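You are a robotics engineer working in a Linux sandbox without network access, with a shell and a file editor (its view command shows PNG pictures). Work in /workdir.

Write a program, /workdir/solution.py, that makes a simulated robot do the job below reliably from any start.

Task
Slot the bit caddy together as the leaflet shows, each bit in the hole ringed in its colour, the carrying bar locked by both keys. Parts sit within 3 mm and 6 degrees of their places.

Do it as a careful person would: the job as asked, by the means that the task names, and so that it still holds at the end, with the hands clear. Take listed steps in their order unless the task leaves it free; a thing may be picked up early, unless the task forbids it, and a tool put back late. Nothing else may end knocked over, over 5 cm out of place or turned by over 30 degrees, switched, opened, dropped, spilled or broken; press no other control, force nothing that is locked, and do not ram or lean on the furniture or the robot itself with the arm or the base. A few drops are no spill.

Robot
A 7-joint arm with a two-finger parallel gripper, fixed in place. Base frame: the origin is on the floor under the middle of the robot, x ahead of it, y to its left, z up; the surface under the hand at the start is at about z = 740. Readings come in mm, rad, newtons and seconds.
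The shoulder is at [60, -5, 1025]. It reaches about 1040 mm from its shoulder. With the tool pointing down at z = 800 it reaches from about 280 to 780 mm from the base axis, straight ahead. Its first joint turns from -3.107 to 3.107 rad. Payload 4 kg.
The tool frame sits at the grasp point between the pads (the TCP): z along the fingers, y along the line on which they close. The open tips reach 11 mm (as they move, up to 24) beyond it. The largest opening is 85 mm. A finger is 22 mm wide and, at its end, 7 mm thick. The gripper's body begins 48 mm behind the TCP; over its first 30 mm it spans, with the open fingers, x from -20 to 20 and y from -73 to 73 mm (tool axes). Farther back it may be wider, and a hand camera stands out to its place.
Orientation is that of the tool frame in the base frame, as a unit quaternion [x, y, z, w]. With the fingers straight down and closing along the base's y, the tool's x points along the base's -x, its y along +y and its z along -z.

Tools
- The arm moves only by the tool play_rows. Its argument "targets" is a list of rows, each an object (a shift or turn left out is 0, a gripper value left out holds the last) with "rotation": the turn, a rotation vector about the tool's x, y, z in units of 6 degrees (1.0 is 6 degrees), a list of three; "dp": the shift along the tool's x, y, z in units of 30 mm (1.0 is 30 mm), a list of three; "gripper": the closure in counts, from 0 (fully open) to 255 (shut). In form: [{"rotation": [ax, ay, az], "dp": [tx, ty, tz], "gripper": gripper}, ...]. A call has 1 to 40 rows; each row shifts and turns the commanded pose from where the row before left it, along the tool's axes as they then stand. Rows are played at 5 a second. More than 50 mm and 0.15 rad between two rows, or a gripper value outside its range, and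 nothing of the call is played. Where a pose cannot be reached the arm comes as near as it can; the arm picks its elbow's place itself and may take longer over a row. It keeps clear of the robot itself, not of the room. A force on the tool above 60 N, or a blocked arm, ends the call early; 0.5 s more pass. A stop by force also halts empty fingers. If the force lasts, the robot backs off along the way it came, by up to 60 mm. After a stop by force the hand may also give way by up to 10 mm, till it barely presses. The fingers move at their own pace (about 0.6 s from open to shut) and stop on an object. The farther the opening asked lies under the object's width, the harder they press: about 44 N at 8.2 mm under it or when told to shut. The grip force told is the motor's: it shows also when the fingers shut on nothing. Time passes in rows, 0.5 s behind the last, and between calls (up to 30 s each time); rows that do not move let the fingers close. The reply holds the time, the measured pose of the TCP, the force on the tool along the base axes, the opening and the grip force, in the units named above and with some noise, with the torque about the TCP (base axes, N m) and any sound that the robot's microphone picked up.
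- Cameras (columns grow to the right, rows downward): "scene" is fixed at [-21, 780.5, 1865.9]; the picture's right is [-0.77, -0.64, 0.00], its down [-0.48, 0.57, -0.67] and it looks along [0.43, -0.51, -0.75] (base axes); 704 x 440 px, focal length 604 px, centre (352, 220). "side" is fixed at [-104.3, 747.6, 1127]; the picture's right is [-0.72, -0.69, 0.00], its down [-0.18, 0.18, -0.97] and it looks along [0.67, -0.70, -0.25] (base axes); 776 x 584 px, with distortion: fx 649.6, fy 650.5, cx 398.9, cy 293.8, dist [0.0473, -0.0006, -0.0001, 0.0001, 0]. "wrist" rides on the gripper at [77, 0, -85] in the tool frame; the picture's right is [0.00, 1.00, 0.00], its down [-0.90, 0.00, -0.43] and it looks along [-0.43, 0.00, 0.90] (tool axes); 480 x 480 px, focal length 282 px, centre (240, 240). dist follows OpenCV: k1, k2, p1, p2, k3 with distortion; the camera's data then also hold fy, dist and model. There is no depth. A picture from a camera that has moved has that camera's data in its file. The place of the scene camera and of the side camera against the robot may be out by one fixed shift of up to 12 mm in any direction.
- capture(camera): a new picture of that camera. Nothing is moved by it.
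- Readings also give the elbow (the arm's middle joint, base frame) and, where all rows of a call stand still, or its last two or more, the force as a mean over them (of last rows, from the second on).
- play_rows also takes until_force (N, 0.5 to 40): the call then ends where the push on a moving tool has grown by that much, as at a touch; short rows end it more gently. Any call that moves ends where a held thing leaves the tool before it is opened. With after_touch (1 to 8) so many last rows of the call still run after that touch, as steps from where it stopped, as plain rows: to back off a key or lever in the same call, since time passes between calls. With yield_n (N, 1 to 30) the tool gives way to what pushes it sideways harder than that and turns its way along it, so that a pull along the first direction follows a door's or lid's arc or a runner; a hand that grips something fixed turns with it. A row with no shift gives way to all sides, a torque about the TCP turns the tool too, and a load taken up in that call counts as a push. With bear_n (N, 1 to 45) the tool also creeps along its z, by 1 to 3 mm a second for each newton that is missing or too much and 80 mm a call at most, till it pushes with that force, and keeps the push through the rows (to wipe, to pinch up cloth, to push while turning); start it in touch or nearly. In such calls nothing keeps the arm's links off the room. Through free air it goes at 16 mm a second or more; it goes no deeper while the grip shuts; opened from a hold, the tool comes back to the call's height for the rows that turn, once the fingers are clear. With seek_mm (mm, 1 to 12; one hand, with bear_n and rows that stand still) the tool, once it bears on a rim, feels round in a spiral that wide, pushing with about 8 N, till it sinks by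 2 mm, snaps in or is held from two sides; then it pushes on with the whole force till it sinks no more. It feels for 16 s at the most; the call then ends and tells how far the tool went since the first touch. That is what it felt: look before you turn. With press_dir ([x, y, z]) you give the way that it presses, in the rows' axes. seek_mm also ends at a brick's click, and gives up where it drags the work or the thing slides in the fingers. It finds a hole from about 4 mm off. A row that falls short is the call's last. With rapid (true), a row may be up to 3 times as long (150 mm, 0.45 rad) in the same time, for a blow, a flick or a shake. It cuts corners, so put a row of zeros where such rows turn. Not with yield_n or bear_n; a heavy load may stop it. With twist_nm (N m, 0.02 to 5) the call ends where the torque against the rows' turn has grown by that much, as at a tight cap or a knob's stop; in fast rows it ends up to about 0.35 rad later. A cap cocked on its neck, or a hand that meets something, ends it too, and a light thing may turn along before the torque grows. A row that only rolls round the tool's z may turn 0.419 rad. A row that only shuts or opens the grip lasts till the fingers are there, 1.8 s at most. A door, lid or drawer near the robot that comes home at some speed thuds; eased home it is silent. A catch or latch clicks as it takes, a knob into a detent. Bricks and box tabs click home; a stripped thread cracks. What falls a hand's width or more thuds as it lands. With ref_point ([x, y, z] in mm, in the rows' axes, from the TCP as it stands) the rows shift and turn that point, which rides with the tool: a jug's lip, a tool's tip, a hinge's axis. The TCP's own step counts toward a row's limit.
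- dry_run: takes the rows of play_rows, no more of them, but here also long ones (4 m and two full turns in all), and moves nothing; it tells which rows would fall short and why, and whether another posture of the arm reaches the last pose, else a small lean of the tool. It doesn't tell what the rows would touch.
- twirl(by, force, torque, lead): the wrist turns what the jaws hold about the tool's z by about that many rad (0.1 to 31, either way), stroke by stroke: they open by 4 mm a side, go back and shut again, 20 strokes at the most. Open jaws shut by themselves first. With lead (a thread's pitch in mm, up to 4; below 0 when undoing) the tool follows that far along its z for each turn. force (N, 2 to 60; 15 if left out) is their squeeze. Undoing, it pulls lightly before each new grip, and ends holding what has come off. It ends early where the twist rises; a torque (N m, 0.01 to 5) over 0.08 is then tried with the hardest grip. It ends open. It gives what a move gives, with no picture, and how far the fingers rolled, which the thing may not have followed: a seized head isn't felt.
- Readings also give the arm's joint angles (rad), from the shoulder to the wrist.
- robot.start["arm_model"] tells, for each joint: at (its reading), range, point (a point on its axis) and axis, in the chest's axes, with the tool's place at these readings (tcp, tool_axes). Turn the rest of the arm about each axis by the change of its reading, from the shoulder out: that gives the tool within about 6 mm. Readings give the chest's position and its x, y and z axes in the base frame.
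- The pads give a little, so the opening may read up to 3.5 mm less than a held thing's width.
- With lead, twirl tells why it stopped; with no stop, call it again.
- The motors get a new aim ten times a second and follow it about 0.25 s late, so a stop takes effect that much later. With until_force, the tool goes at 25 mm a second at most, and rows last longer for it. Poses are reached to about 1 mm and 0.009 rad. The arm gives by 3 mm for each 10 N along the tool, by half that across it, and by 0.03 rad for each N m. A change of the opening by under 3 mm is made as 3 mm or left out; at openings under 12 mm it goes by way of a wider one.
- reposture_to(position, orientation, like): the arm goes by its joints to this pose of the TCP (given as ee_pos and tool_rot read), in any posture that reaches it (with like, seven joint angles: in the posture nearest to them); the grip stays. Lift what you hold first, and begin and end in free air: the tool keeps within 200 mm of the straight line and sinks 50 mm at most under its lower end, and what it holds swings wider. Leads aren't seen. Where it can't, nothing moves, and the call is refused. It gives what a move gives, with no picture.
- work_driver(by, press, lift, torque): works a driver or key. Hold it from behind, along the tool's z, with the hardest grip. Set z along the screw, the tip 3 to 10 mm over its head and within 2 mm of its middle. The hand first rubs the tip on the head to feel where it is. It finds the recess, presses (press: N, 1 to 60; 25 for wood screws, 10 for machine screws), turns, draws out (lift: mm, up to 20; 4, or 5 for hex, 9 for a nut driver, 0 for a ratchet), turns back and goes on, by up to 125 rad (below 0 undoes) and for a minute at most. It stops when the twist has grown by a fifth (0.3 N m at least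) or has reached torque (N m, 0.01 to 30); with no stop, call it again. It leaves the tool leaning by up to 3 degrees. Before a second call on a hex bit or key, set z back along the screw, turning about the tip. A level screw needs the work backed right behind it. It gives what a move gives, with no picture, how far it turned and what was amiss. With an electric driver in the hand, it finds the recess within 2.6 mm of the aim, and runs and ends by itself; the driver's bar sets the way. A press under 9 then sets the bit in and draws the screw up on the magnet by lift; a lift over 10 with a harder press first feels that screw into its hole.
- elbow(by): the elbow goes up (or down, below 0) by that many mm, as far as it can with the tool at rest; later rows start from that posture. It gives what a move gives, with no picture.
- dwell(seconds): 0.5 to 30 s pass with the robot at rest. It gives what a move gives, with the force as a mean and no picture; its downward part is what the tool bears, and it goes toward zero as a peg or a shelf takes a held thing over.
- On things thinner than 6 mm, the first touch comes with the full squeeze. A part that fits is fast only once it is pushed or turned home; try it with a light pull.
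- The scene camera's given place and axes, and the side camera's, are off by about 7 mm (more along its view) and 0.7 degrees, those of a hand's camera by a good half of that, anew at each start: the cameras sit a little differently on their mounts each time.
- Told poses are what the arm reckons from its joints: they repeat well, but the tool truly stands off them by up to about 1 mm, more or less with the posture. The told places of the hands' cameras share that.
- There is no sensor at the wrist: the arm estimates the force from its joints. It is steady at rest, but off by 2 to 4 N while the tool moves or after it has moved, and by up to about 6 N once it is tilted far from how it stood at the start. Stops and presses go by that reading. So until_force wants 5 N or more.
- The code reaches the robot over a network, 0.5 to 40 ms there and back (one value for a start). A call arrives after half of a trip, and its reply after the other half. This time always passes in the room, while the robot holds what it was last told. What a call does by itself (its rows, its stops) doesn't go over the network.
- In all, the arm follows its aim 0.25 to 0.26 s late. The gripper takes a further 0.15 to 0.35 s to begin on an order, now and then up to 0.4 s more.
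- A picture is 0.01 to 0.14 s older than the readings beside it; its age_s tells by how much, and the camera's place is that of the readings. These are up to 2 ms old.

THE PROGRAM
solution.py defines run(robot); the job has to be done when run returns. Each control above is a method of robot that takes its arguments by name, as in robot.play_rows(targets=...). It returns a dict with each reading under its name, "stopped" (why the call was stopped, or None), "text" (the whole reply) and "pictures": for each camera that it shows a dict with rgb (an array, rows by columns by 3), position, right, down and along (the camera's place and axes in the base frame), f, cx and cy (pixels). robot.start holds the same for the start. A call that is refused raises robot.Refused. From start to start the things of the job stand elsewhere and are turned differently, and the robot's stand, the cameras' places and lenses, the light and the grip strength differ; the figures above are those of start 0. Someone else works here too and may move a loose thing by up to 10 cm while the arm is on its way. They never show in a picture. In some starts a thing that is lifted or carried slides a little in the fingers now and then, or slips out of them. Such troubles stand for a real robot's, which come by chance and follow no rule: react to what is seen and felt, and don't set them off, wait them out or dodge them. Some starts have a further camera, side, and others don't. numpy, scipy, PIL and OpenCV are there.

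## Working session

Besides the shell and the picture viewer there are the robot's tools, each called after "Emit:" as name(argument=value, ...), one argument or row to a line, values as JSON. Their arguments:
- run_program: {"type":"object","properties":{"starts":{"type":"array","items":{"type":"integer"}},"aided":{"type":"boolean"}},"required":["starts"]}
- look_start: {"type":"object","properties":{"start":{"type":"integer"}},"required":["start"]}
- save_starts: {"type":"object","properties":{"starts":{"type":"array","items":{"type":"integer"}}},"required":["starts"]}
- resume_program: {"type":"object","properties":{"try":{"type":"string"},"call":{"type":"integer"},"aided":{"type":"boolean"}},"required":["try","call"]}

Start 0 reads:
time: 0.0
ee_pos: [502.4, -219.7, 1042.2]
tool_rot: [0.0, 1.0, -0.001, 0.001]
wrist_force: [0.0, 0.0, 0.0]
moment: [0.0, 0.0, 0.0]
width: 85.1
grasp_force: 0.0
joint angles: [-0.075, 0.492, 0.654, 1.302, -0.293, 1.442, -2.435]
elbow: [261.0, -22.0, 1394.1]
chest position: [0.1, 0.1, 1024.6]
chest axes: [[1.0, 0.0004, 0.0], [-0.0004, 1.0, 0.0], [0.0, 0.0, 1.0]]
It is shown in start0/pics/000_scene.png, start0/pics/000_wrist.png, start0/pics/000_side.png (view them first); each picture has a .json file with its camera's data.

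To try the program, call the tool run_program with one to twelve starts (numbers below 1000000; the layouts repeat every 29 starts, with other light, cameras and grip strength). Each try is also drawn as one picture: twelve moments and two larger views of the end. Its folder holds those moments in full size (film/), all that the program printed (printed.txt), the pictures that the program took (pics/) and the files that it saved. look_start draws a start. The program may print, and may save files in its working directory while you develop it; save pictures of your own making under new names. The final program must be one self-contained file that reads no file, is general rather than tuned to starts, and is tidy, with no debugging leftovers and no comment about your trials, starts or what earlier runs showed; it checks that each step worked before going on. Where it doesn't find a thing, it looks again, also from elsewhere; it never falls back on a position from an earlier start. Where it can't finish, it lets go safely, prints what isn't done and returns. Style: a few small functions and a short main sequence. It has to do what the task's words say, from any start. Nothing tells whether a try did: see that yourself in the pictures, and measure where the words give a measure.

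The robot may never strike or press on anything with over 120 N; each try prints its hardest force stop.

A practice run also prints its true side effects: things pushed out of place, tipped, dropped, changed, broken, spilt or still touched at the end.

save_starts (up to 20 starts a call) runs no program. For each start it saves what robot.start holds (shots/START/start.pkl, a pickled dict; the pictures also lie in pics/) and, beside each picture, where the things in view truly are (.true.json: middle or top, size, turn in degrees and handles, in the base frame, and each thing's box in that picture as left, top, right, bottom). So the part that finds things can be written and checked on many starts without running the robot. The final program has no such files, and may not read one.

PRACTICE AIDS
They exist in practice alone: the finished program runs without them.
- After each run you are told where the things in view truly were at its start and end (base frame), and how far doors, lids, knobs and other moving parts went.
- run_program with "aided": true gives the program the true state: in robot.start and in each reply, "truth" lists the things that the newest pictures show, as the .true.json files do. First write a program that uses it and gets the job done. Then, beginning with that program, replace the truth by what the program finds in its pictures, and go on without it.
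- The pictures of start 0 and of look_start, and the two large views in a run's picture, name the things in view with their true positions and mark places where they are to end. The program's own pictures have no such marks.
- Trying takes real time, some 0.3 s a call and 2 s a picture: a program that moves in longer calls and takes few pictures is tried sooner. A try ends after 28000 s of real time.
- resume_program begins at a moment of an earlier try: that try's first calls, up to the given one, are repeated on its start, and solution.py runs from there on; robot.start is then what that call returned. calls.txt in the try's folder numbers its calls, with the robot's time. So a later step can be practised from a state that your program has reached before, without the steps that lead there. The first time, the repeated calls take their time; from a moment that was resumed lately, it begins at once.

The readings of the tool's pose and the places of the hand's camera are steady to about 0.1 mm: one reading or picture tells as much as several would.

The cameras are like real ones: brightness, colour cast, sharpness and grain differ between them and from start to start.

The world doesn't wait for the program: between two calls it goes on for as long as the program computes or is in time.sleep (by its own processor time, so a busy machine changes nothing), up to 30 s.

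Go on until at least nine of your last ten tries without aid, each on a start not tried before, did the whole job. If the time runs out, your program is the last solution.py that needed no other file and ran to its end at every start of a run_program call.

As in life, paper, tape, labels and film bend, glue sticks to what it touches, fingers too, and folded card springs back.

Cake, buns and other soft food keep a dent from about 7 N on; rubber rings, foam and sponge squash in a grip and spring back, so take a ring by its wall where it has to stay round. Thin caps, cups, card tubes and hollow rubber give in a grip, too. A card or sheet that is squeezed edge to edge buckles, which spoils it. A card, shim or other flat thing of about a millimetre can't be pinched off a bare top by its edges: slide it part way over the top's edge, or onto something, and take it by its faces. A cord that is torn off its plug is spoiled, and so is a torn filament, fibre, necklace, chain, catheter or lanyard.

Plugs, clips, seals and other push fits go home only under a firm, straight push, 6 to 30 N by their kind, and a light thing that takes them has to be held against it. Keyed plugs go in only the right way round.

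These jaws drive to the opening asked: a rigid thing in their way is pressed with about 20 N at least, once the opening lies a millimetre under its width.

```bash
cd /workdir; ls -laR . | head -50; cat start0/pics/*.json; nproc; free -g; python3 -c "import cv2, scipy, numpy; print(cv2.__version__, scipy.__version__, numpy.__version__)"
```

```text
.:
total 16
drwxr-xr-x  4 agent agent 4096 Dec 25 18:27 .
drwxr-xr-x 22 root  root  4096 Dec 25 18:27 ..
drwxr-xr-x  2 agent agent 4096 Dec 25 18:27 pics
drwxr-xr-x  3 agent agent 4096 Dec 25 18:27 start0

./pics:
total 8
drwxr-xr-x 2 agent agent 4096 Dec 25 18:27 .
drwxr-xr-x 4 agent agent 4096 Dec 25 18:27 ..

./start0:
total 12
drwxr-xr-x 3 agent agent 4096 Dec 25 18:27 .
drwxr-xr-x 4 agent agent 4096 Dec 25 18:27 ..
drwxr-xr-x 2 agent agent 4096 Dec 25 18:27 pics

./start0/pics:
total 1484
drwxr-xr-x 2 agent agent   4096 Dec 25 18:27 .
drwxr-xr-x 3 agent agent   4096 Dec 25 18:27 ..
-rw-r--r-- 1 agent agent    197 Jan  1  1970 000_scene.json
-rw-r--r-- 1 agent agent 529076 Jan  1  1970 000_scene.png
-rw-r--r-- 1 agent agent    277 Jan  1  1970 000_side.json
-rw-r--r-- 1 agent agent 666601 Jan  1  1970 000_side.png
-rw-r--r-- 1 agent agent    191 Jan  1  1970 000_wrist.json
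-rw-r--r-- 1 agent agent 295207 Jan  1  1970 000_wrist.png
{"position": [-21.0, 780.5, 1865.9], "right": [-0.7681, -0.6403, 0.0], "down": [-0.4775, 0.5728, -0.6662], "along": [0.4266, -0.5117, -0.7457], "f": 604.4, "cx": 352.0, "cy": 220.0, "age_s": 0.046}{"position": [-104.3, 747.6, 1127.0], "right": [-0.7204, -0.6935, 0.0], "down": [-0.1762, 0.1831, -0.9672], "along": [0.6708, -0.6968, -0.2541], "f": 649.6, "cx": 398.9, "cy": 293.8, "fy": 650.5, "dist": [0.0473, -0.0006, -0.0001, 0.0001, 0], "model": "radial", "age_s": 0.047}{"position": [426.1, -219.1, 1127.6], "right": [0.0, 1.0, -0.0016], "down": [0.9019, 0.0007, 0.4319], "along": [0.4319, -0.0014, -0.9019], "f": 282.3, "cx": 240.0, "cy": 240.0, "age_s": 0.03}2
               total        used        free      shared  buff/cache   available
Mem:               3           0           3           0           0           3
Swap:              0           0           0
4.12.0 1.16.1 2.3.5
```

View /workdir/start0/pics/000_scene.png

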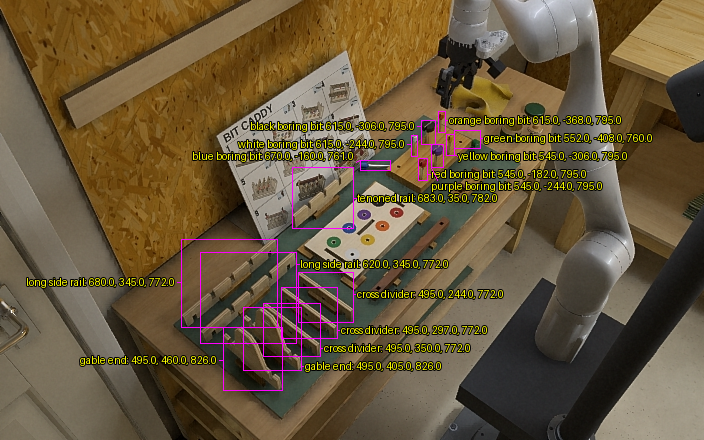

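View /workdir/start0/pics/000_wrist.png

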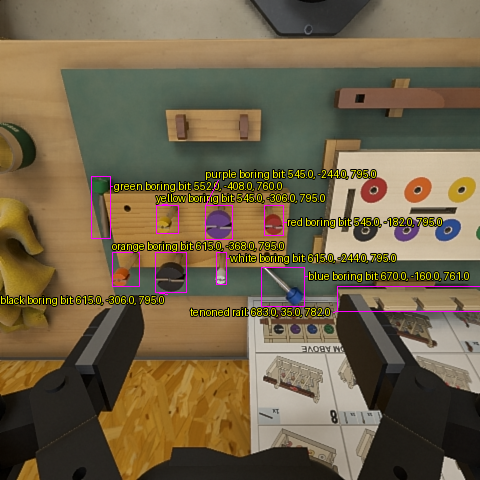

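View /workdir/start0/pics/000_side.png

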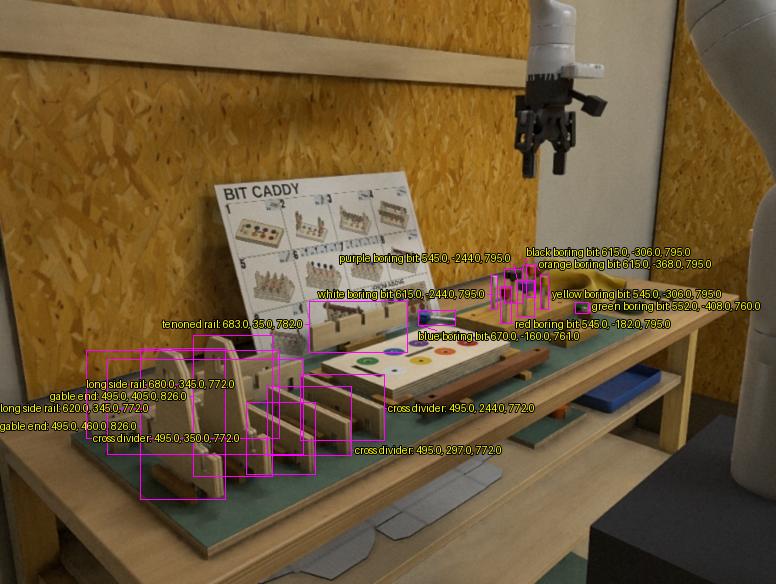

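Emit:
save_starts(
  starts=[0,1,2,3,4,5,6,7,8,9,10,11,12,13,14],
)

```text
shots/0: start.pkl, pics/000_scene.true.json, pics/000_wrist.true.json, pics/000_side.true.json
shots/1: start.pkl, pics/000_scene.true.json, pics/000_wrist.true.json, pics/000_side.true.json
shots/2: start.pkl, pics/000_scene.true.json, pics/000_wrist.true.json, pics/000_side.true.json
shots/3: start.pkl, pics/000_scene.true.json, pics/000_wrist.true.json, pics/000_side.true.json
shots/4: start.pkl, pics/000_scene.true.json, pics/000_wrist.true.json, pics/000_side.true.json
shots/5: start.pkl, pics/000_scene.true.json, pics/000_wrist.true.json, pics/000_side.true.json
shots/6: start.pkl, pics/000_scene.true.json, pics/000_wrist.true.json, pics/000_side.true.json
shots/7: start.pkl, pics/000_scene.true.json, pics/000_wrist.true.json, pics/000_side.true.json
shots/8: start.pkl, pics/000_scene.true.json, pics/000_wrist.true.json, pics/000_side.true.json
shots/9: start.pkl, pics/000_scene.true.json, pics/000_wrist.true.json, pics/000_side.true.json
shots/10: start.pkl, pics/000_scene.true.json, pics/000_wrist.true.json, pics/000_side.true.json
shots/11: start.pkl, pics/000_scene.true.json, pics/000_wrist.true.json, pics/000_side.true.json
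shots/12: start.pkl, pics/000_scene.true.json, pics/000_wrist.true.json, pics/000_side.true.json
shots/13: start.pkl, pics/000_scene.true.json, pics/000_wrist.true.json, pics/000_side.true.json
shots/14: start.pkl, pics/000_scene.true.json, pics/000_wrist.true.json, pics/000_side.true.json
```

Emit:
look_start(
  start=1,
)

```text
time: 0.0
ee_pos: [459.1, 26.5, 1096.4]
tool_rot: [-0.001, 1.0, 0.0, 0.0]
wrist_force: [0.0, 0.0, 0.0]
moment: [0.0, 0.0, 0.0]
width: 85.3
grasp_force: 0.2
joint angles: [-0.782, 0.625, -1.557, 1.433, 0.628, 1.674, 2.447]
elbow: [223.1, -177.9, 1370.2]
chest position: [0.0, 0.0, 1024.9]
chest axes: [[1.0, 0.0004, 0.0], [-0.0004, 1.0, 0.0], [0.0, 0.0, 1.0]]
pictures: runs/002_start1/pics/000_scene.png, runs/002_start1/pics/000_wrist.png, runs/002_start1/pics/000_side.png
```

```bash
cd /workdir; cat shots/0/pics/000_scene.true.json; echo; cat shots/0/pics/000_wrist.true.json; python3 -c "
import pickle
s=pickle.load(open('shots/0/start.pkl','rb'))
for k,v in s.items():
    if k!='pictures': print(k,':',v)
for k,v in s['pictures'].items(): print(k,{a:b for a,b in v.items() if a!='rgb'})
"
```

```text
{"time_s": 0.0, "things": [{"name": "gable end", "centre": [495.0, 460.0, 826.0], "size": [150.0, 9.0, 148.0], "yaw": 0.0, "tilt": 0, "foot_top_z": [752.0, 899.0], "box": [223, 327, 282, 390]}, {"name": "long side rail", "centre": [620.0, 345.0, 772.0], "size": [270.0, 9.0, 40.0], "yaw": -90.0, "tilt": 0, "foot_top_z": [752.0, 792.0], "box": [200, 252, 296, 343]}, {"name": "gable end", "centre": [495.0, 405.0, 826.0], "size": [150.0, 9.0, 148.0], "yaw": 0.0, "tilt": 0, "foot_top_z": [752.0, 899.0], "box": [243, 307, 301, 370]}, {"name": "long side rail", "centre": [680.0, 345.0, 772.0], "size": [270.0, 9.0, 40.0], "yaw": -90.0, "tilt": 0, "foot_top_z":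 [752.0, 792.0], "box": [181, 239, 277, 327]}, {"name": "tenoned rail", "centre": [683.0, 35.0, 782.0], "size": [213.0, 9.0, 60.0], "yaw": -90.0, "tilt": 0, "foot_top_z": [752.0, 811.0], "box": [292, 167, 353, 228]}, {"name": "cross divider", "centre": [495.0, 350.0, 772.0], "size": [150.0, 9.0, 40.0], "yaw": 0.0, "tilt": 0, "foot_top_z": [752.0, 792.0], "box": [263, 303, 320, 356]}, {"name": "cross divider", "centre": [495.0, 297.0, 772.0], "size": [150.0, 9.0, 40.0], "yaw": 0.0, "tilt": 0, "foot_top_z": [752.0, 792.0], "box": [281, 287, 337, 338]}, {"name": "cross divider", "centre": [495.0, 244.0, 772.0], "size": [150.0, 9.0, 40.0], "yaw": 0.0, "tilt": 0, "foot_top_z": [752.0, 792.0], "box": [298, 272, 353, 322]}, {"name": "white boring bit", "centre": [615.0, -244.0, 795.0], "size": [12.0, 12.0, 87.0], "yaw": -90.0, "tilt": 0, "foot_top_z": [752.0, 839.0], "box": [411, 135, 417, 156]}, {"name": "yellow boring bit", "centre": [545.0, -306.0, 795.0], "size": [15.0, 15.0, 87.0], "yaw": -90.0, "tilt": 0, "foot_top_z": [752.0, 839.0], "box": [446, 134, 454, 155]}, {"name": "orange boring bit", "centre": [615.0, -368.0, 795.0], "size": [18.0, 18.0, 87.0], "yaw": -90.0, "tilt": 0, "foot_top_z": [752.0, 839.0], "box": [438, 111, 445, 132]}, {"name": "red boring bit", "centre": [545.0, -182.0, 795.0], "size": [20.0, 20.0, 87.0], "yaw": -90.0, "tilt": 0, "foot_top_z": [752.0, 839.0], "box": [418, 158, 427, 180]}, {"name": "green boring bit", "centre": [552.0, -408.0, 760.0], "size": [22.0, 22.0, 87.0], "yaw": -100.0, "tilt": 85, "foot_top_z": [743.0, 777.0], "box": [454, 130, 480, 148]}, {"name": "blue boring bit", "centre": [670.0, -160.0, 761.0], "size": [26.0, 26.0, 87.0], "yaw": 137.0, "tilt": 83, "foot_top_z": [741.0, 782.0], "box": [360, 160, 390, 170]}, {"name": "purple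 boring bit", "centre": [545.0, -244.0, 795.0], "size": [30.0, 30.0, 87.0], "yaw": -90.0, "tilt": 0, "foot_top_z": [752.0, 839.0], "box": [431, 144, 443, 167]}, {"name": "black boring bit", "centre": [615.0, -306.0, 795.0], "size": [35.0, 35.0, 87.0], "yaw": -90.0, "tilt": 0, "foot_top_z": [752.0, 839.0], "box": [421, 120, 435, 144]}]}
{"time_s": 0.0, "things": [{"name": "gable end", "centre": [495.0, 460.0, 826.0], "size": [150.0, 9.0, 148.0], "yaw": 0.0, "tilt": 0, "foot_top_z": [752.0, 899.0]}, {"name": "long side rail", "centre": [620.0, 345.0, 772.0], "size": [270.0, 9.0, 40.0], "yaw": -90.0, "tilt": 0, "foot_top_z": [752.0, 792.0]}, {"name": "gable end", "centre": [495.0, 405.0, 826.0], "size": [150.0, 9.0, 148.0], "yaw": 0.0, "tilt": 0, "foot_top_z": [752.0, 899.0]}, {"name": "long side rail", "centre": [680.0, 345.0, 772.0], "size": [270.0, 9.0, 40.0], "yaw": -90.0, "tilt": 0, "foot_top_z": [752.0, 792.0]}, {"name": "tenoned rail", "centre": [683.0, 35.0, 782.0], "size": [213.0, 9.0, 60.0], "yaw": -90.0, "tilt": 0, "foot_top_z": [752.0, 811.0], "box": [337, 286, 480, 311]}, {"name": "cross divider", "centre": [495.0, 350.0, 772.0], "size": [150.0, 9.0, 40.0], "yaw": 0.0, "tilt": 0, "foot_top_z": [752.0, 792.0]}, {"name": "cross divider", "centre": [495.0, 297.0, 772.0], "size": [150.0, 9.0, 40.0], "yaw": 0.0, "tilt": 0, "foot_top_z": [752.0, 792.0]}, {"name": "cross divider", "centre": [495.0, 244.0, 772.0], "size": [150.0, 9.0, 40.0], "yaw": 0.0, "tilt": 0, "foot_top_z": [752.0, 792.0]}, {"name": "white boring bit", "centre": [615.0, -244.0, 795.0], "size": [12.0, 12.0, 87.0], "yaw": -90.0, "tilt": 0, "foot_top_z": [752.0, 839.0], "box": [216, 252, 226, 284]}, {"name": "yellow boring bit", "centre": [545.0, -306.0, 795.0], "size": [15.0, 15.0, 87.0], "yaw": -90.0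, "tilt": 0, "foot_top_z": [752.0, 839.0], "box": [156, 205, 178, 233]}, {"name": "orange boring bit", "centre": [615.0, -368.0, 795.0], "size": [18.0, 18.0, 87.0], "yaw": -90.0, "tilt": 0, "foot_top_z": [752.0, 839.0], "box": [112, 252, 139, 286]}, {"name": "red boring bit", "centre": [545.0, -182.0, 795.0], "size": [20.0, 20.0, 87.0], "yaw": -90.0, "tilt": 0, "foot_top_z": [752.0, 839.0], "box": [264, 205, 283, 235]}, {"name": "green boring bit", "centre": [552.0, -408.0, 760.0], "size": [22.0, 22.0, 87.0], "yaw": -100.0, "tilt": 85, "foot_top_z": [743.0, 777.0], "box": [91, 176, 110, 238]}, {"name": "blue boring bit", "centre": [670.0, -160.0, 761.0], "size": [26.0, 26.0, 87.0], "yaw": 137.0, "tilt": 83, "foot_top_z": [741.0, 782.0], "box": [261, 267, 304, 306]}, {"name": "purple boring bit", "centre": [545.0, -244.0, 795.0], "size": [30.0, 30.0, 87.0], "yaw": -90.0, "tilt": 0, "foot_top_z": [752.0, 839.0], "box": [205, 205, 232, 239]}, {"name": "black boring bit", "centre": [615.0, -306.0, 795.0], "size": [35.0, 35.0, 87.0], "yaw": -90.0, "tilt": 0, "foot_top_z": [752.0, 839.0], "box": [155, 252, 186, 292]}]}stopped : None
text : time: 0.0
ee_pos: [502.4, -219.7, 1042.2]
tool_rot: [0.0, 1.0, -0.001, 0.001]
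wrist_force: [0.0, 0.0, 0.0]
moment: [0.0, 0.0, 0.0]
width: 85.1
grasp_force: 0.0
joint angles: [-0.075, 0.492, 0.654, 1.302, -0.293, 1.442, -2.435]
elbow: [261.0, -22.0, 1394.1]
chest position: [0.1, 0.1, 1024.6]
chest axes: [[1.0, 0.0004, 0.0], [-0.0004, 1.0, 0.0], [0.0, 0.0, 1.0]]
time : 0.0
ee_pos : [502.4, -219.7, 1042.2]
tool_rot : [0.0, 1.0, -0.001, 0.001]
wrist_force : [0.0, 0.0, 0.0]
moment : [0.0, 0.0, 0.0]
width : 85.1
grasp_force : 0.0
joint angles : [-0.075, 0.492, 0.654, 1.302, -0.293, 1.442, -2.435]
elbow : [261.0, -22.0, 1394.1]
chest position : [0.1, 0.1, 1024.6]
chest axes : [[1.0, 0.0004, 0.0], [-0.0004, 1.0, 0.0], [0.0, 0.0, 1.0]]
arm_model : {'at': [-0.07435, 0.49183, 0.65415, 1.30271, -0.29356, 1.44112, -2.43491], 'range': [[-3.05433, 3.05433], [-2.19911, 2.19911], [-3.05433, 3.05433], [0.03491, 2.53073], [-3.05433, 3.05433], [-2.04204, 2.04204], [-3.05433, 3.05433]], 'point': [[60.0, 0.0, -128.4], [59.6, -5.4, 0.0], [158.2, -19.1, 185.4], [261.1, -21.7, 369.1], [421.9, -151.3, 340.6], [501.9, -219.4, 327.0], [502.2, -219.5, 159.6]], 'axis': [[0.0, 0.0, 1.0], [0.0744, 0.9972, 0.0], [-0.4709, 0.0351, -0.8815], [0.5939, 0.7515, -0.2873], [-0.7538, 0.6446, 0.1279], [0.6499, 0.7601, -0.0003], [-0.0009, 0.0012, 1.0]], 'slides': [False, False, False, False, False, False, False], 'tcp': [502.3, -219.6, 17.5], 'tool_axes': [[-1.0, 0.0008, -0.0009], [0.0008, 1.0, -0.0012], [0.0009, -0.0012, -1.0]]}
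scene {'position': array([ -21. ,  780.5, 1865.9]), 'right': array([-0.7681, -0.6403,  0.    ]), 'down': array([-0.4775,  0.5728, -0.6662]), 'along': array([ 0.4266, -0.5117, -0.7457]), 'f': 604.4, 'cx': 352.0, 'cy': 220.0, 'age_s': 0.046}
wrist {'position': array([ 426.1, -219.1, 1127.6]), 'right': array([ 0.    ,  1.    , -0.0016]), 'down': array([9.019e-01, 7.000e-04, 4.319e-01]), 'along': array([ 0.4319, -0.0014, -0.9019]), 'f': 282.3, 'cx': 240.0, 'cy': 240.0, 'age_s': 0.03}
side {'position': array([-104.3,  747.6, 1127. ]), 'right': array([-0.7204, -0.6935,  0.    ]), 'down': array([-0.1762,  0.1831, -0.9672]), 'along': array([ 0.6708, -0.6968, -0.2541]), 'f': 649.6, 'cx': 398.9, 'cy': 293.8, 'fy': 650.5, 'dist': array([ 0.0473, -0.0006, -0.0001,  0.0001,  0.    ]), 'model': 'radial', 'age_s': 0.047}
```

Emit:
save_starts(
  starts=[15,16,17,18,19,20,21,22,23,24,25,26,27,28],
)

```text
shots/15: start.pkl, pics/000_scene.true.json, pics/000_wrist.true.json, pics/000_side.true.json
shots/16: start.pkl, pics/000_scene.true.json, pics/000_wrist.true.json, pics/000_side.true.json
shots/17: start.pkl, pics/000_scene.true.json, pics/000_wrist.true.json, pics/000_side.true.json
shots/18: start.pkl, pics/000_scene.true.json, pics/000_wrist.true.json, pics/000_side.true.json
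shots/19: start.pkl, pics/000_scene.true.json, pics/000_wrist.true.json, pics/000_side.true.json
shots/20: start.pkl, pics/000_scene.true.json, pics/000_wrist.true.json, pics/000_side.true.json
shots/21: start.pkl, pics/000_scene.true.json, pics/000_wrist.true.json, pics/000_side.true.json
shots/22: start.pkl, pics/000_scene.true.json, pics/000_wrist.true.json, pics/000_side.true.json
shots/23: start.pkl, pics/000_scene.true.json, pics/000_wrist.true.json, pics/000_side.true.json
shots/24: start.pkl, pics/000_scene.true.json, pics/000_wrist.true.json, pics/000_side.true.json
shots/25: start.pkl, pics/000_scene.true.json, pics/000_wrist.true.json, pics/000_side.true.json
shots/26: start.pkl, pics/000_scene.true.json, pics/000_wrist.true.json, pics/000_side.true.json
shots/27: start.pkl, pics/000_scene.true.json, pics/000_wrist.true.json, pics/000_side.true.json
shots/28: start.pkl, pics/000_scene.true.json, pics/000_wrist.true.json, pics/000_side.true.json
```

View /workdir/runs/002_start1/pics/000_scene.png

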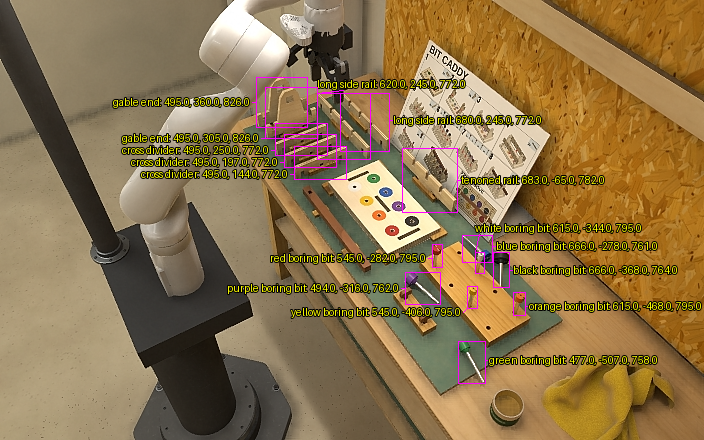

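View /workdir/runs/002_start1/pics/000_wrist.png

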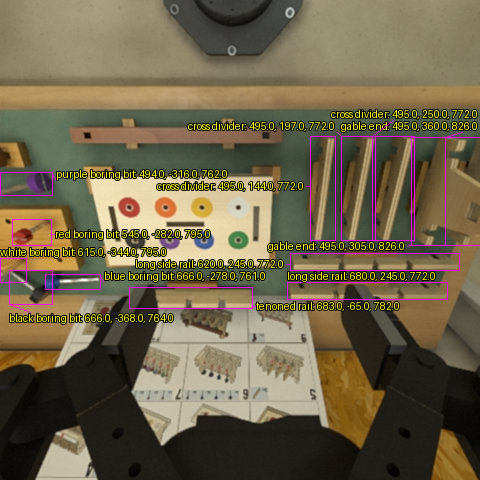

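```bash
cd /workdir; cat > tab.py <<'E'
import json,pickle,glob
for s in range(29):
    st=pickle.load(open(f'shots/{s}/start.pkl','rb'))
    T={}
    for f in glob.glob(f'shots/{s}/pics/*.true.json'):
        for t in json.load(open(f))['things']:
            T[(t['name'],tuple(t['centre']))]=t
    print('==',s,st['ee_pos'],list(st['pictures']),st['chest position'],st['pictures']['wrist']['f'],st['pictures']['wrist']['rgb'].shape, st['pictures']['scene']['position'])
    print('  ',' | '.join(f"{k[0][:9]} {[int(c) for c in k[1]]} {int(t['yaw'])}" for k,t in sorted(T.items()) if 'bit' not in k[0]))
    print('  ',' | '.join(f"{k[0].split()[0]} {int(t['size'][0])} {[int(c) for c in k[1]]} {int(t['yaw'])} {t['tilt']}" for k,t in sorted(T.items(),key=lambda kt:kt[1]['size'][0]) if 'bit' in k[0]))
E
python3 tab.py
python3 - <<'E'
from PIL import Image
import pickle
for part in range(3):
    W=Image.new('RGB',(704*3,440*4))
    for i,s in enumerate(range(part*10,min(29,part*10+10))):
        st=pickle.load(open(f'/workdir/shots/{s}/start.pkl','rb'))
        W.paste(Image.fromarray(st['pictures']['scene']['rgb']),(704*(i%3),440*(i//3)))
    W.save(f'/workdir/pics/sheet{part}.png')
E
```

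```text
== 0 [502.4, -219.7, 1042.2] ['scene', 'wrist', 'side'] [0.1, 0.1, 1024.6] 282.3 (480, 480, 3) [ -21.   780.5 1865.9]
   cross div [495, 244, 772] 0 | cross div [495, 297, 772] 0 | cross div [495, 350, 772] 0 | gable end [495, 405, 826] 0 | gable end [495, 460, 826] 0 | long side [620, 345, 772] -90 | long side [680, 345, 772] -90 | tenoned r [683, 35, 782] -90
   white 12 [615, -244, 795] -90 0 | yellow 15 [545, -306, 795] -90 0 | orange 18 [615, -368, 795] -90 0 | red 20 [545, -182, 795] -90 0 | green 22 [552, -408, 760] -100 85 | blue 26 [670, -160, 761] 137 83 | purple 30 [545, -244, 795] -90 0 | black 35 [615, -306, 795] -90 0
== 1 [459.1, 26.5, 1096.4] ['scene', 'wrist', 'side'] [0.0, 0.0, 1024.9] 282.3 (480, 480, 3) [ -22.3 -881.4 1852.8]
   cross div [495, 144, 772] 0 | cross div [495, 197, 772] 0 | cross div [495, 250, 772] 0 | gable end [495, 305, 826] 0 | gable end [495, 360, 826] 0 | long side [620, 245, 772] -90 | long side [680, 245, 772] -90 | tenoned r [683, -65, 782] -90
   white 12 [615, -344, 795] -90 0 | yellow 15 [545, -406, 795] -90 0 | orange 18 [615, -468, 795] -90 0 | red 20 [545, -282, 795] -90 0 | green 22 [477, -507, 758] 170 82 | blue 26 [666, -278, 761] -2 83 | purple 30 [494, -316, 762] -168 81 | black 35 [666, -368, 764] -42 80
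== 2 [531.3, -115.1, 1015.0] ['scene', 'wrist', 'side'] [0.1, 0.2, 1024.9] 282.3 (480, 480, 3) [-111.1 -795.2 1837.5]
   cross div [495, 144, 772] 0 | cross div [495, 197, 772] 0 | cross div [495, 250, 772] 0 | gable end [495, 305, 826] 0 | gable end [495, 360, 826] 0 | long side [620, 245, 772] -90 | long side [680, 245, 772] -90 | tenoned r [683, -65, 782] -90
   white 12 [615, -344, 795] -90 0 | yellow 15 [545, -406, 795] -90 0 | orange 18 [615, -468, 795] -90 0 | red 20 [545, -282, 795] -90 0 | green 22 [501, -486, 760] 47 85 | blue 26 [615, -282, 795] -90 0 | purple 30 [502, -328, 762] -1 81 | black 35 [640, -416, 795] -5 0
== 3 [456.0, -59.9, 1039.7] ['scene', 'wrist', 'side'] [0.2, 0.0, 1024.7] 282.3 (480, 480, 3) [-232.   630.7 1545.5]
   cross div [173, 527, 772] 45 | cross div [211, 489, 772] 45 | cross div [248, 452, 772] 45 | gable end [95, 605, 826] 45 | gable end [134, 566, 826] 45 | long side [265, 612, 772] -45 | long side [308, 654, 772] -45 | tenoned r [529, 437, 782] -45
   white 12 [678, 192, 795] -45 0 | yellow 15 [672, 98, 795] -45 0 | orange 18 [766, 104, 795] -45 0 | red 20 [585, 186, 795] -45 0 | green 22 [665, 55, 760] -137 85 | blue 26 [692, 277, 760] -88 82 | purple 30 [570, 131, 762] 41 81 | black 35 [776, 214, 757] -2 89
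== 4 [344.9, 304.2, 1100.9] ['scene', 'wrist', 'side'] [0.1, 0.1, 1024.7] 282.3 (480, 480, 3) [ -82.1 -516.5 1402.8]
   cross div [495, 294, 772] 0 | cross div [495, 347, 772] 0 | cross div [495, 400, 772] 0 | gable end [495, 455, 826] 0 | gable end [495, 510, 826] 0 | long side [620, 395, 772] -90 | long side [680, 395, 772] -90 | tenoned r [683, 85, 782] -90
   white 12 [615, -194, 795] -90 0 | yellow 15 [545, -256, 795] -90 0 | orange 18 [615, -318, 795] -90 0 | red 20 [545, -132, 795] -90 0 | green 22 [463, -294, 760] -32 85 | blue 26 [658, -152, 761] 23 83 | purple 30 [545, -194, 795] -90 0 | black 35 [615, -256, 795] -90 0
== 5 [427.3, 170.6, 1083.9] ['scene', 'wrist', 'side'] [0.1, 0.2, 1024.7] 282.3 (480, 480, 3) [-1.6000e+00 -4.5700e+02  1.6102e+03]
   cross div [495, 244, 772] 0 | cross div [495, 297, 772] 0 | cross div [495, 350, 772] 0 | gable end [495, 405, 826] 0 | gable end [495, 460, 826] 0 | long side [620, 345, 772] -90 | long side [680, 345, 772] -90 | tenoned r [683, 35, 782] -90
   white 12 [615, -244, 795] -90 0 | yellow 15 [545, -306, 795] -90 0 | orange 18 [615, -368, 795] -90 0 | red 20 [545, -182, 795] -90 0 | green 22 [514, -402, 760] -135 84 | blue 26 [663, -178, 761] -128 83 | purple 30 [545, -244, 795] -90 0 | black 35 [667, -302, 764] -178 80
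== 6 [448.2, -103.2, 1035.6] ['scene', 'wrist', 'side'] [-0.0, -0.1, 1024.7] 282.3 (480, 480, 3) [  26.1  656.2 1994.4]
   cross div [495, 244, 772] 0 | cross div [495, 297, 772] 0 | cross div [495, 350, 772] 0 | gable end [495, 405, 826] 0 | gable end [495, 460, 826] 0 | long side [620, 345, 772] -90 | long side [680, 345, 772] -90 | tenoned r [683, 35, 782] -90
   white 12 [615, -244, 795] -90 0 | yellow 15 [545, -306, 795] -90 0 | orange 18 [615, -368, 795] -90 0 | red 20 [545, -182, 795] -90 0 | green 22 [458, -422, 756] 29 97 | blue 26 [615, -182, 795] -90 0 | purple 30 [545, -244, 795] -90 0 | black 35 [615, -306, 795] -90 0
== 7 [307.1, -323.2, 1093.9] ['scene', 'wrist', 'side'] [0.1, -0.1, 1024.8] 282.3 (480, 480, 3) [-336.5 -419.9 1652.8]
   cross div [416, -213, 772] -45 | cross div [454, -175, 772] -45 | cross div [491, -138, 772] -45 | gable end [530, -99, 826] -45 | gable end [569, -60, 826] -45 | long side [576, -230, 772] -135 | long side [619, -272, 772] -135 | tenoned r [402, -494, 782] -135
   white 12 [156, -643, 795] -135 0 | yellow 15 [63, -637, 795] -135 0 | orange 18 [68, -730, 795] -135 0 | red 20 [150, -549, 795] -135 0 | green 22 [-2, -709, 760] -133 85 | blue 26 [200, -599, 795] -135 0 | purple 30 [67, -563, 762] -40 81 | black 35 [180, -730, 757] 5 89
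== 8 [546.8, -23.8, 1013.3] ['scene', 'wrist', 'side'] [-0.2, 0.0, 1024.6] 282.3 (480, 480, 3) [ -21.5 -498.  1595.8]
   cross div [495, 194, 772] 0 | cross div [495, 247, 772] 0 | cross div [495, 300, 772] 0 | gable end [495, 355, 826] 0 | gable end [495, 410, 826] 0 | long side [620, 295, 772] -90 | long side [680, 295, 772] -90 | tenoned r [683, -15, 782] -90
   white 12 [615, -294, 795] -90 0 | yellow 15 [545, -356, 795] -90 0 | orange 18 [615, -418, 795] -90 0 | red 20 [545, -232, 795] -90 0 | green 22 [464, -434, 760] -105 85 | blue 26 [676, -214, 761] -44 83 | purple 30 [545, -294, 795] -90 0 | black 35 [615, -356, 795] -90 0
== 9 [449.4, 96.5, 1105.0] ['scene', 'wrist', 'side'] [0.2, 0.1, 1024.9] 282.3 (480, 480, 3) [   6.  -801.2 1782.3]
   cross div [545, 194, 772] 0 | cross div [545, 247, 772] 0 | cross div [545, 300, 772] 0 | gable end [545, 355, 826] 0 | gable end [545, 410, 826] 0 | long side [670, 295, 772] -90 | long side [730, 295, 772] -90 | tenoned r [733, -15, 782] -90
   white 12 [665, -294, 795] -90 0 | yellow 15 [595, -356, 795] -90 0 | orange 18 [665, -418, 795] -90 0 | red 20 [595, -232, 795] -90 0 | green 22 [595, -418, 795] -90 0 | blue 26 [712, -249, 761] -166 83 | purple 30 [550, -307, 762] 176 81 | black 35 [711, -356, 764] 0 80
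== 10 [528.6, -126.0, 999.4] ['scene', 'wrist', 'side'] [0.0, -0.3, 1024.7] 282.3 (480, 480, 3) [  71.5  607.9 1578.9]
   cross div [495, 244, 772] 0 | cross div [495, 297, 772] 0 | cross div [495, 350, 772] 0 | gable end [495, 405, 826] 0 | gable end [495, 460, 826] 0 | long side [620, 345, 772] -90 | long side [680, 345, 772] -90 | tenoned r [683, 35, 782] -90
   white 12 [615, -244, 795] -90 0 | yellow 15 [545, -306, 795] -90 0 | orange 18 [615, -368, 795] -90 0 | red 20 [545, -182, 795] -90 0 | green 22 [474, -409, 760] -82 85 | blue 26 [710, -213, 783] -27 0 | purple 30 [545, -244, 795] -90 0 | black 35 [615, -306, 795] -90 0
== 11 [422.8, 203.6, 1026.6] ['scene', 'wrist', 'side'] [0.1, -0.1, 1024.7] 282.3 (480, 480, 3) [-152.3 -804.2 1763.6]
   cross div [495, 194, 772] 0 | cross div [495, 247, 772] 0 | cross div [495, 300, 772] 0 | gable end [495, 355, 826] 0 | gable end [495, 410, 826] 0 | long side [620, 295, 772] -90 | long side [680, 295, 772] -90 | tenoned r [683, -15, 782] -90
   white 12 [615, -294, 795] -90 0 | yellow 15 [545, -356, 795] -90 0 | orange 18 [615, -418, 795] -90 0 | red 20 [545, -232, 795] -90 0 | green 22 [568, -461, 760] 81 85 | blue 26 [615, -232, 795] -90 0 | purple 30 [488, -257, 762] 21 81 | black 35 [615, -356, 795] -90 0
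== 12 [184.8, -411.8, 1008.8] ['scene', 'wrist', 'side'] [-0.2, 0.1, 1024.8] 282.3 (480, 480, 3) [ 589.6  843.7 1569.4]
   cross div [558, -142, 772] -45 | cross div [595, -105, 772] -45 | cross div [633, -67, 772] -45 | gable end [672, -28, 826] -45 | gable end [711, 10, 826] -45 | long side [718, -159, 772] -135 | long side [760, -202, 772] -135 | tenoned r [543, -423, 782] -135
   white 12 [298, -572, 795] -135 0 | yellow 15 [204, -566, 795] -135 0 | orange 18 [210, -660, 795] -135 0 | red 20 [292, -479, 795] -135 0 | green 22 [148, -667, 760] -146 85 | blue 26 [406, -547, 761] 145 83 | purple 30 [248, -523, 795] -135 0 | black 35 [294, -805, 752] -139 79
== 13 [425.6, -173.5, 1099.1] ['scene', 'wrist', 'side'] [0.0, -0.1, 1024.8] 282.3 (480, 480, 3) [ 121.3 -769.  1389. ]
   cross div [545, 144, 772] 0 | cross div [545, 197, 772] 0 | cross div [545, 250, 772] 0 | gable end [545, 305, 826] 0 | gable end [545, 360, 826] 0 | long side [670, 245, 772] -90 | long side [730, 245, 772] -90 | tenoned r [733, -65, 782] -90
   white 12 [665, -344, 795] -90 0 | yellow 15 [595, -406, 795] -90 0 | orange 18 [665, -468, 795] -90 0 | red 20 [595, -282, 795] -90 0 | green 22 [561, -438, 773] -127 65 | blue 26 [699, -257, 761] 156 83 | purple 30 [595, -344, 795] -90 0 | black 35 [754, -430, 757] 31 89
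== 14 [323.1, -326.7, 1035.1] ['scene', 'wrist', 'side'] [0.1, 0.1, 1024.7] 282.3 (480, 480, 3) [  41.3  685.2 1453.3]
   cross div [495, 244, 772] 0 | cross div [495, 297, 772] 0 | cross div [495, 350, 772] 0 | gable end [495, 405, 826] 0 | gable end [495, 460, 826] 0 | long side [620, 345, 772] -90 | long side [680, 345, 772] -90 | tenoned r [683, 35, 782] -90
   white 12 [615, -244, 795] -90 0 | yellow 15 [545, -306, 795] -90 0 | orange 18 [615, -368, 795] -90 0 | red 20 [545, -182, 795] -90 0 | green 22 [486, -356, 760] 164 85 | blue 26 [671, -163, 761] -29 83 | purple 30 [545, -244, 795] -90 0 | black 35 [664, -310, 764] 161 80
== 15 [540.6, 23.3, 997.6] ['scene', 'wrist', 'side'] [0.1, 0.1, 1024.7] 282.3 (480, 480, 3) [-114.1  872.5 1634.2]
   cross div [545, 194, 772] 0 | cross div [545, 247, 772] 0 | cross div [545, 300, 772] 0 | gable end [545, 355, 826] 0 | gable end [545, 410, 826] 0 | long side [670, 295, 772] -90 | long side [730, 295, 772] -90 | tenoned r [733, -15, 782] -90
   white 12 [665, -294, 795] -90 0 | yellow 15 [595, -356, 795] -90 0 | orange 18 [665, -418, 795] -90 0 | red 20 [595, -233, 795] -89 0 | green 22 [512, -418, 760] 38 85 | blue 26 [720, -217, 761] 40 83 | purple 30 [573, -270, 779] 55 69 | black 35 [665, -356, 795] -90 0
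== 16 [387.0, 157.7, 1023.3] ['scene', 'wrist', 'side'] [0.2, 0.1, 1024.9] 282.3 (480, 480, 3) [ 126.7 -473.4 1663.8]
   cross div [495, 244, 772] 0 | cross div [495, 297, 772] 0 | cross div [495, 350, 772] 0 | gable end [495, 405, 826] 0 | gable end [495, 460, 826] 0 | long side [620, 345, 772] -90 | long side [680, 345, 772] -90 | tenoned r [683, 35, 782] -90
   white 12 [615, -244, 795] -90 0 | yellow 15 [545, -306, 795] -90 0 | orange 18 [615, -368, 795] -90 0 | red 20 [545, -182, 795] -90 0 | green 22 [546, -408, 760] 77 85 | blue 26 [691, -182, 759] -90 79 | purple 30 [545, -244, 795] -90 0 | black 35 [707, -373, 757] -69 89
== 17 [155.1, 432.9, 1001.3] ['scene', 'wrist', 'side'] [0.2, 0.1, 1024.9] 282.3 (480, 480, 3) [ 473.1 -491.  1533.9]
   cross div [209, 491, 772] 45 | cross div [246, 454, 772] 45 | cross div [284, 416, 772] 45 | gable end [131, 569, 826] 45 | gable end [170, 530, 826] 45 | long side [301, 576, 772] -45 | long side [343, 619, 772] -45 | tenoned r [564, 402, 782] -45
   white 12 [713, 156, 795] -45 0 | yellow 15 [708, 63, 795] -45 0 | orange 18 [801, 69, 795] -45 0 | red 20 [620, 151, 795] -45 0 | green 22 [765, -29, 758] -122 81 | blue 26 [733, 229, 761] 62 83 | purple 30 [656, 68, 762] -130 81 | black 35 [824, 174, 757] 12 89
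== 18 [428.2, -166.8, 1082.7] ['scene', 'wrist', 'side'] [0.1, -0.1, 1024.9] 282.3 (480, 480, 3) [-262.4  873.6 1645.1]
   cross div [495, 294, 772] 0 | cross div [495, 347, 772] 0 | cross div [495, 400, 772] 0 | gable end [495, 455, 826] 0 | gable end [495, 510, 826] 0 | long side [620, 395, 772] -90 | long side [680, 395, 772] -90 | tenoned r [683, 85, 782] -90
   white 12 [615, -194, 795] -90 0 | yellow 15 [545, -256, 795] -90 0 | orange 18 [615, -318, 795] -90 0 | red 20 [545, -132, 795] -90 0 | green 22 [475, -361, 760] 102 85 | blue 26 [666, -145, 761] 7 83 | purple 30 [545, -194, 795] -90 0 | black 35 [640, -248, 795] -78 0
== 19 [496.2, -153.8, 1057.6] ['scene', 'wrist', 'side'] [0.1, 0.2, 1024.7] 282.3 (480, 480, 3) [ -66.4 -628.1 1464.5]
   cross div [495, 194, 772] 0 | cross div [495, 247, 772] 0 | cross div [495, 300, 772] 0 | gable end [495, 355, 826] 0 | gable end [495, 410, 826] 0 | long side [620, 295, 772] -90 | long side [680, 295, 772] -90 | tenoned r [683, -15, 782] -90
   white 12 [615, -294, 795] -90 0 | yellow 15 [545, -356, 795] -90 0 | orange 18 [617, -416, 796] -93 5 | red 20 [545, -232, 795] -90 0 | green 22 [591, -463, 768] -117 55 | blue 26 [676, -213, 761] 13 83 | purple 30 [513, -312, 762] -173 81 | black 35 [669, -327, 764] 35 80
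== 20 [234.8, -370.3, 1005.1] ['scene', 'wrist', 'side'] [0.0, 0.2, 1024.9] 282.3 (480, 480, 3) [-110.9  509.6 1441. ]
   cross div [445, 144, 772] 0 | cross div [445, 197, 772] 0 | cross div [445, 250, 772] 0 | gable end [445, 305, 826] 0 | gable end [445, 360, 826] 0 | long side [570, 245, 772] -90 | long side [630, 245, 772] -90 | tenoned r [633, -65, 782] -90
   white 12 [565, -344, 795] -90 0 | yellow 15 [495, -406, 795] -90 0 | orange 18 [565, -468, 795] -90 0 | red 20 [495, -282, 795] -90 0 | green 22 [551, -569, 748] -64 84 | blue 26 [628, -252, 761] -125 82 | purple 30 [446, -335, 762] -164 81 | black 35 [635, -416, 762] -54 76
== 21 [350.4, 297.5, 1014.6] ['scene', 'wrist', 'side'] [-0.0, -0.1, 1024.7] 282.3 (480, 480, 3) [ -348.8 -1151.   1833.2]
   cross div [545, 244, 772] 0 | cross div [545, 297, 772] 0 | cross div [545, 350, 772] 0 | gable end [545, 405, 826] 0 | gable end [545, 460, 826] 0 | long side [670, 345, 772] -90 | long side [730, 345, 772] -90 | tenoned r [733, 35, 782] -90
   white 12 [665, -244, 795] -90 0 | yellow 15 [595, -306, 795] -90 0 | orange 18 [665, -368, 795] -90 0 | red 20 [595, -182, 795] -90 0 | green 22 [567, -414, 758] -149 81 | blue 26 [678, -93, 779] 20 110 | purple 30 [569, -231, 778] 143 66 | black 35 [665, -306, 795] -90 0
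== 22 [525.3, -50.7, 1012.3] ['scene', 'wrist', 'side'] [-0.0, -0.1, 1024.9] 282.3 (480, 480, 3) [ -12.   970.4 1733.6]
   cross div [495, 294, 772] 0 | cross div [495, 347, 772] 0 | cross div [495, 400, 772] 0 | gable end [495, 455, 826] 0 | gable end [495, 510, 826] 0 | long side [620, 395, 772] -90 | long side [680, 395, 772] -90 | tenoned r [683, 85, 782] -90
   white 12 [615, -194, 795] -90 0 | yellow 15 [545, -256, 795] -90 0 | orange 18 [615, -318, 795] -90 0 | red 20 [545, -132, 795] -90 0 | green 22 [531, -458, 748] -121 84 | blue 26 [682, -150, 761] -19 83 | purple 30 [545, -194, 795] -90 0 | black 35 [731, -274, 756] -142 87
== 23 [399.6, -288.6, 1024.0] ['scene', 'wrist', 'side'] [0.0, 0.1, 1024.8] 282.3 (480, 480, 3) [ 124.5  548.4 1507.2]
   cross div [495, 94, 772] 0 | cross div [495, 147, 772] 0 | cross div [495, 200, 772] 0 | gable end [495, 255, 826] 0 | gable end [495, 310, 826] 0 | long side [620, 195, 772] -90 | long side [680, 195, 772] -90 | tenoned r [683, -115, 782] -90
   white 12 [615, -394, 795] -90 0 | yellow 15 [545, -456, 795] -90 0 | orange 18 [615, -518, 795] -90 0 | red 20 [545, -332, 795] -90 0 | green 22 [461, -485, 760] 124 85 | blue 26 [647, -302, 765] 16 91 | purple 30 [514, -393, 775] 116 62 | black 35 [615, -456, 795] -90 0
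== 24 [339.2, 311.0, 1068.4] ['scene', 'wrist', 'side'] [-0.0, 0.0, 1024.8] 282.3 (480, 480, 3) [  93.6 -257.4 1709.2]
   cross div [495, 344, 772] 0 | cross div [495, 397, 772] 0 | cross div [495, 450, 772] 0 | gable end [495, 505, 826] 0 | gable end [495, 560, 826] 0 | long side [620, 445, 772] -90 | long side [680, 445, 772] -90 | tenoned r [683, 135, 782] -90
   white 12 [615, -144, 795] -90 0 | yellow 15 [545, -206, 795] -90 0 | orange 18 [615, -268, 795] -90 0 | red 20 [545, -82, 795] -90 0 | green 22 [577, -305, 760] -86 85 | blue 26 [652, -61, 761] -155 83 | purple 30 [502, -130, 762] 2 81 | black 35 [615, -206, 795] -90 0
== 25 [436.8, 142.1, 1057.1] ['scene', 'wrist', 'side'] [0.1, -0.0, 1024.9] 282.3 (480, 480, 3) [  25.6 -688.6 1448.7]
   cross div [545, 94, 772] 0 | cross div [545, 147, 772] 0 | cross div [545, 200, 772] 0 | gable end [545, 255, 826] 0 | gable end [545, 310, 826] 0 | long side [670, 195, 772] -90 | long side [730, 195, 772] -90 | tenoned r [733, -115, 782] -90
   white 12 [665, -394, 795] -90 0 | yellow 15 [595, -456, 795] -90 0 | orange 18 [665, -518, 795] -90 0 | red 20 [595, -330, 796] -90 4 | green 22 [548, -494, 760] -12 85 | blue 26 [706, -323, 761] -6 83 | purple 30 [565, -370, 775] -30 62 | black 35 [729, -464, 764] -36 80
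== 26 [523.7, -146.1, 1020.4] ['scene', 'wrist', 'side'] [0.2, -0.1, 1024.7] 282.3 (480, 480, 3) [ -73.8 1134.2 2010.8]
   cross div [545, 194, 772] 0 | cross div [545, 247, 772] 0 | cross div [545, 300, 772] 0 | gable end [545, 355, 826] 0 | gable end [545, 410, 826] 0 | long side [670, 295, 772] -90 | long side [730, 295, 772] -90 | tenoned r [733, -15, 782] -90
   white 12 [665, -294, 795] -90 0 | yellow 15 [595, -356, 795] -90 0 | orange 18 [665, -418, 795] -90 0 | red 20 [595, -232, 795] -90 0 | green 22 [546, -375, 760] -176 85 | blue 26 [722, -212, 761] 54 83 | purple 30 [553, -280, 762] -156 81 | black 35 [665, -356, 795] -90 0
== 27 [455.2, -64.9, 1080.5] ['scene', 'wrist', 'side'] [0.1, -0.0, 1024.9] 282.3 (480, 480, 3) [ 111.6  535.9 1569.1]
   cross div [545, 194, 772] 0 | cross div [545, 247, 772] 0 | cross div [545, 300, 772] 0 | gable end [545, 355, 826] 0 | gable end [545, 410, 826] 0 | long side [670, 295, 772] -90 | long side [730, 295, 772] -90 | tenoned r [733, -15, 782] -90
   white 12 [665, -294, 795] -90 0 | yellow 15 [595, -356, 795] -90 0 | orange 18 [665, -418, 795] -90 0 | red 20 [595, -232, 795] -90 0 | green 22 [537, -411, 760] 171 85 | blue 26 [722, -215, 761] 60 83 | purple 30 [595, -294, 795] -90 0 | black 35 [720, -359, 764] 12 80
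== 28 [453.0, -78.8, 1057.8] ['scene', 'wrist', 'side'] [-0.1, 0.1, 1024.8] 282.3 (480, 480, 3) [  36.1 -708.5 1989.2]
   cross div [445, 144, 772] 0 | cross div [445, 197, 772] 0 | cross div [445, 250, 772] 0 | gable end [445, 305, 826] 0 | gable end [445, 360, 826] 0 | long side [570, 245, 772] -90 | long side [630, 245, 772] -90 | tenoned r [633, -65, 782] -90
   white 12 [565, -344, 795] -90 0 | yellow 15 [495, -406, 795] -90 0 | orange 18 [565, -468, 795] -90 0 | red 20 [495, -282, 795] -90 0 | green 22 [452, -486, 760] 175 84 | blue 26 [598, -287, 761] 7 83 | purple 30 [448, -329, 762] -149 81 | black 35 [663, -431, 757] 97 89
```

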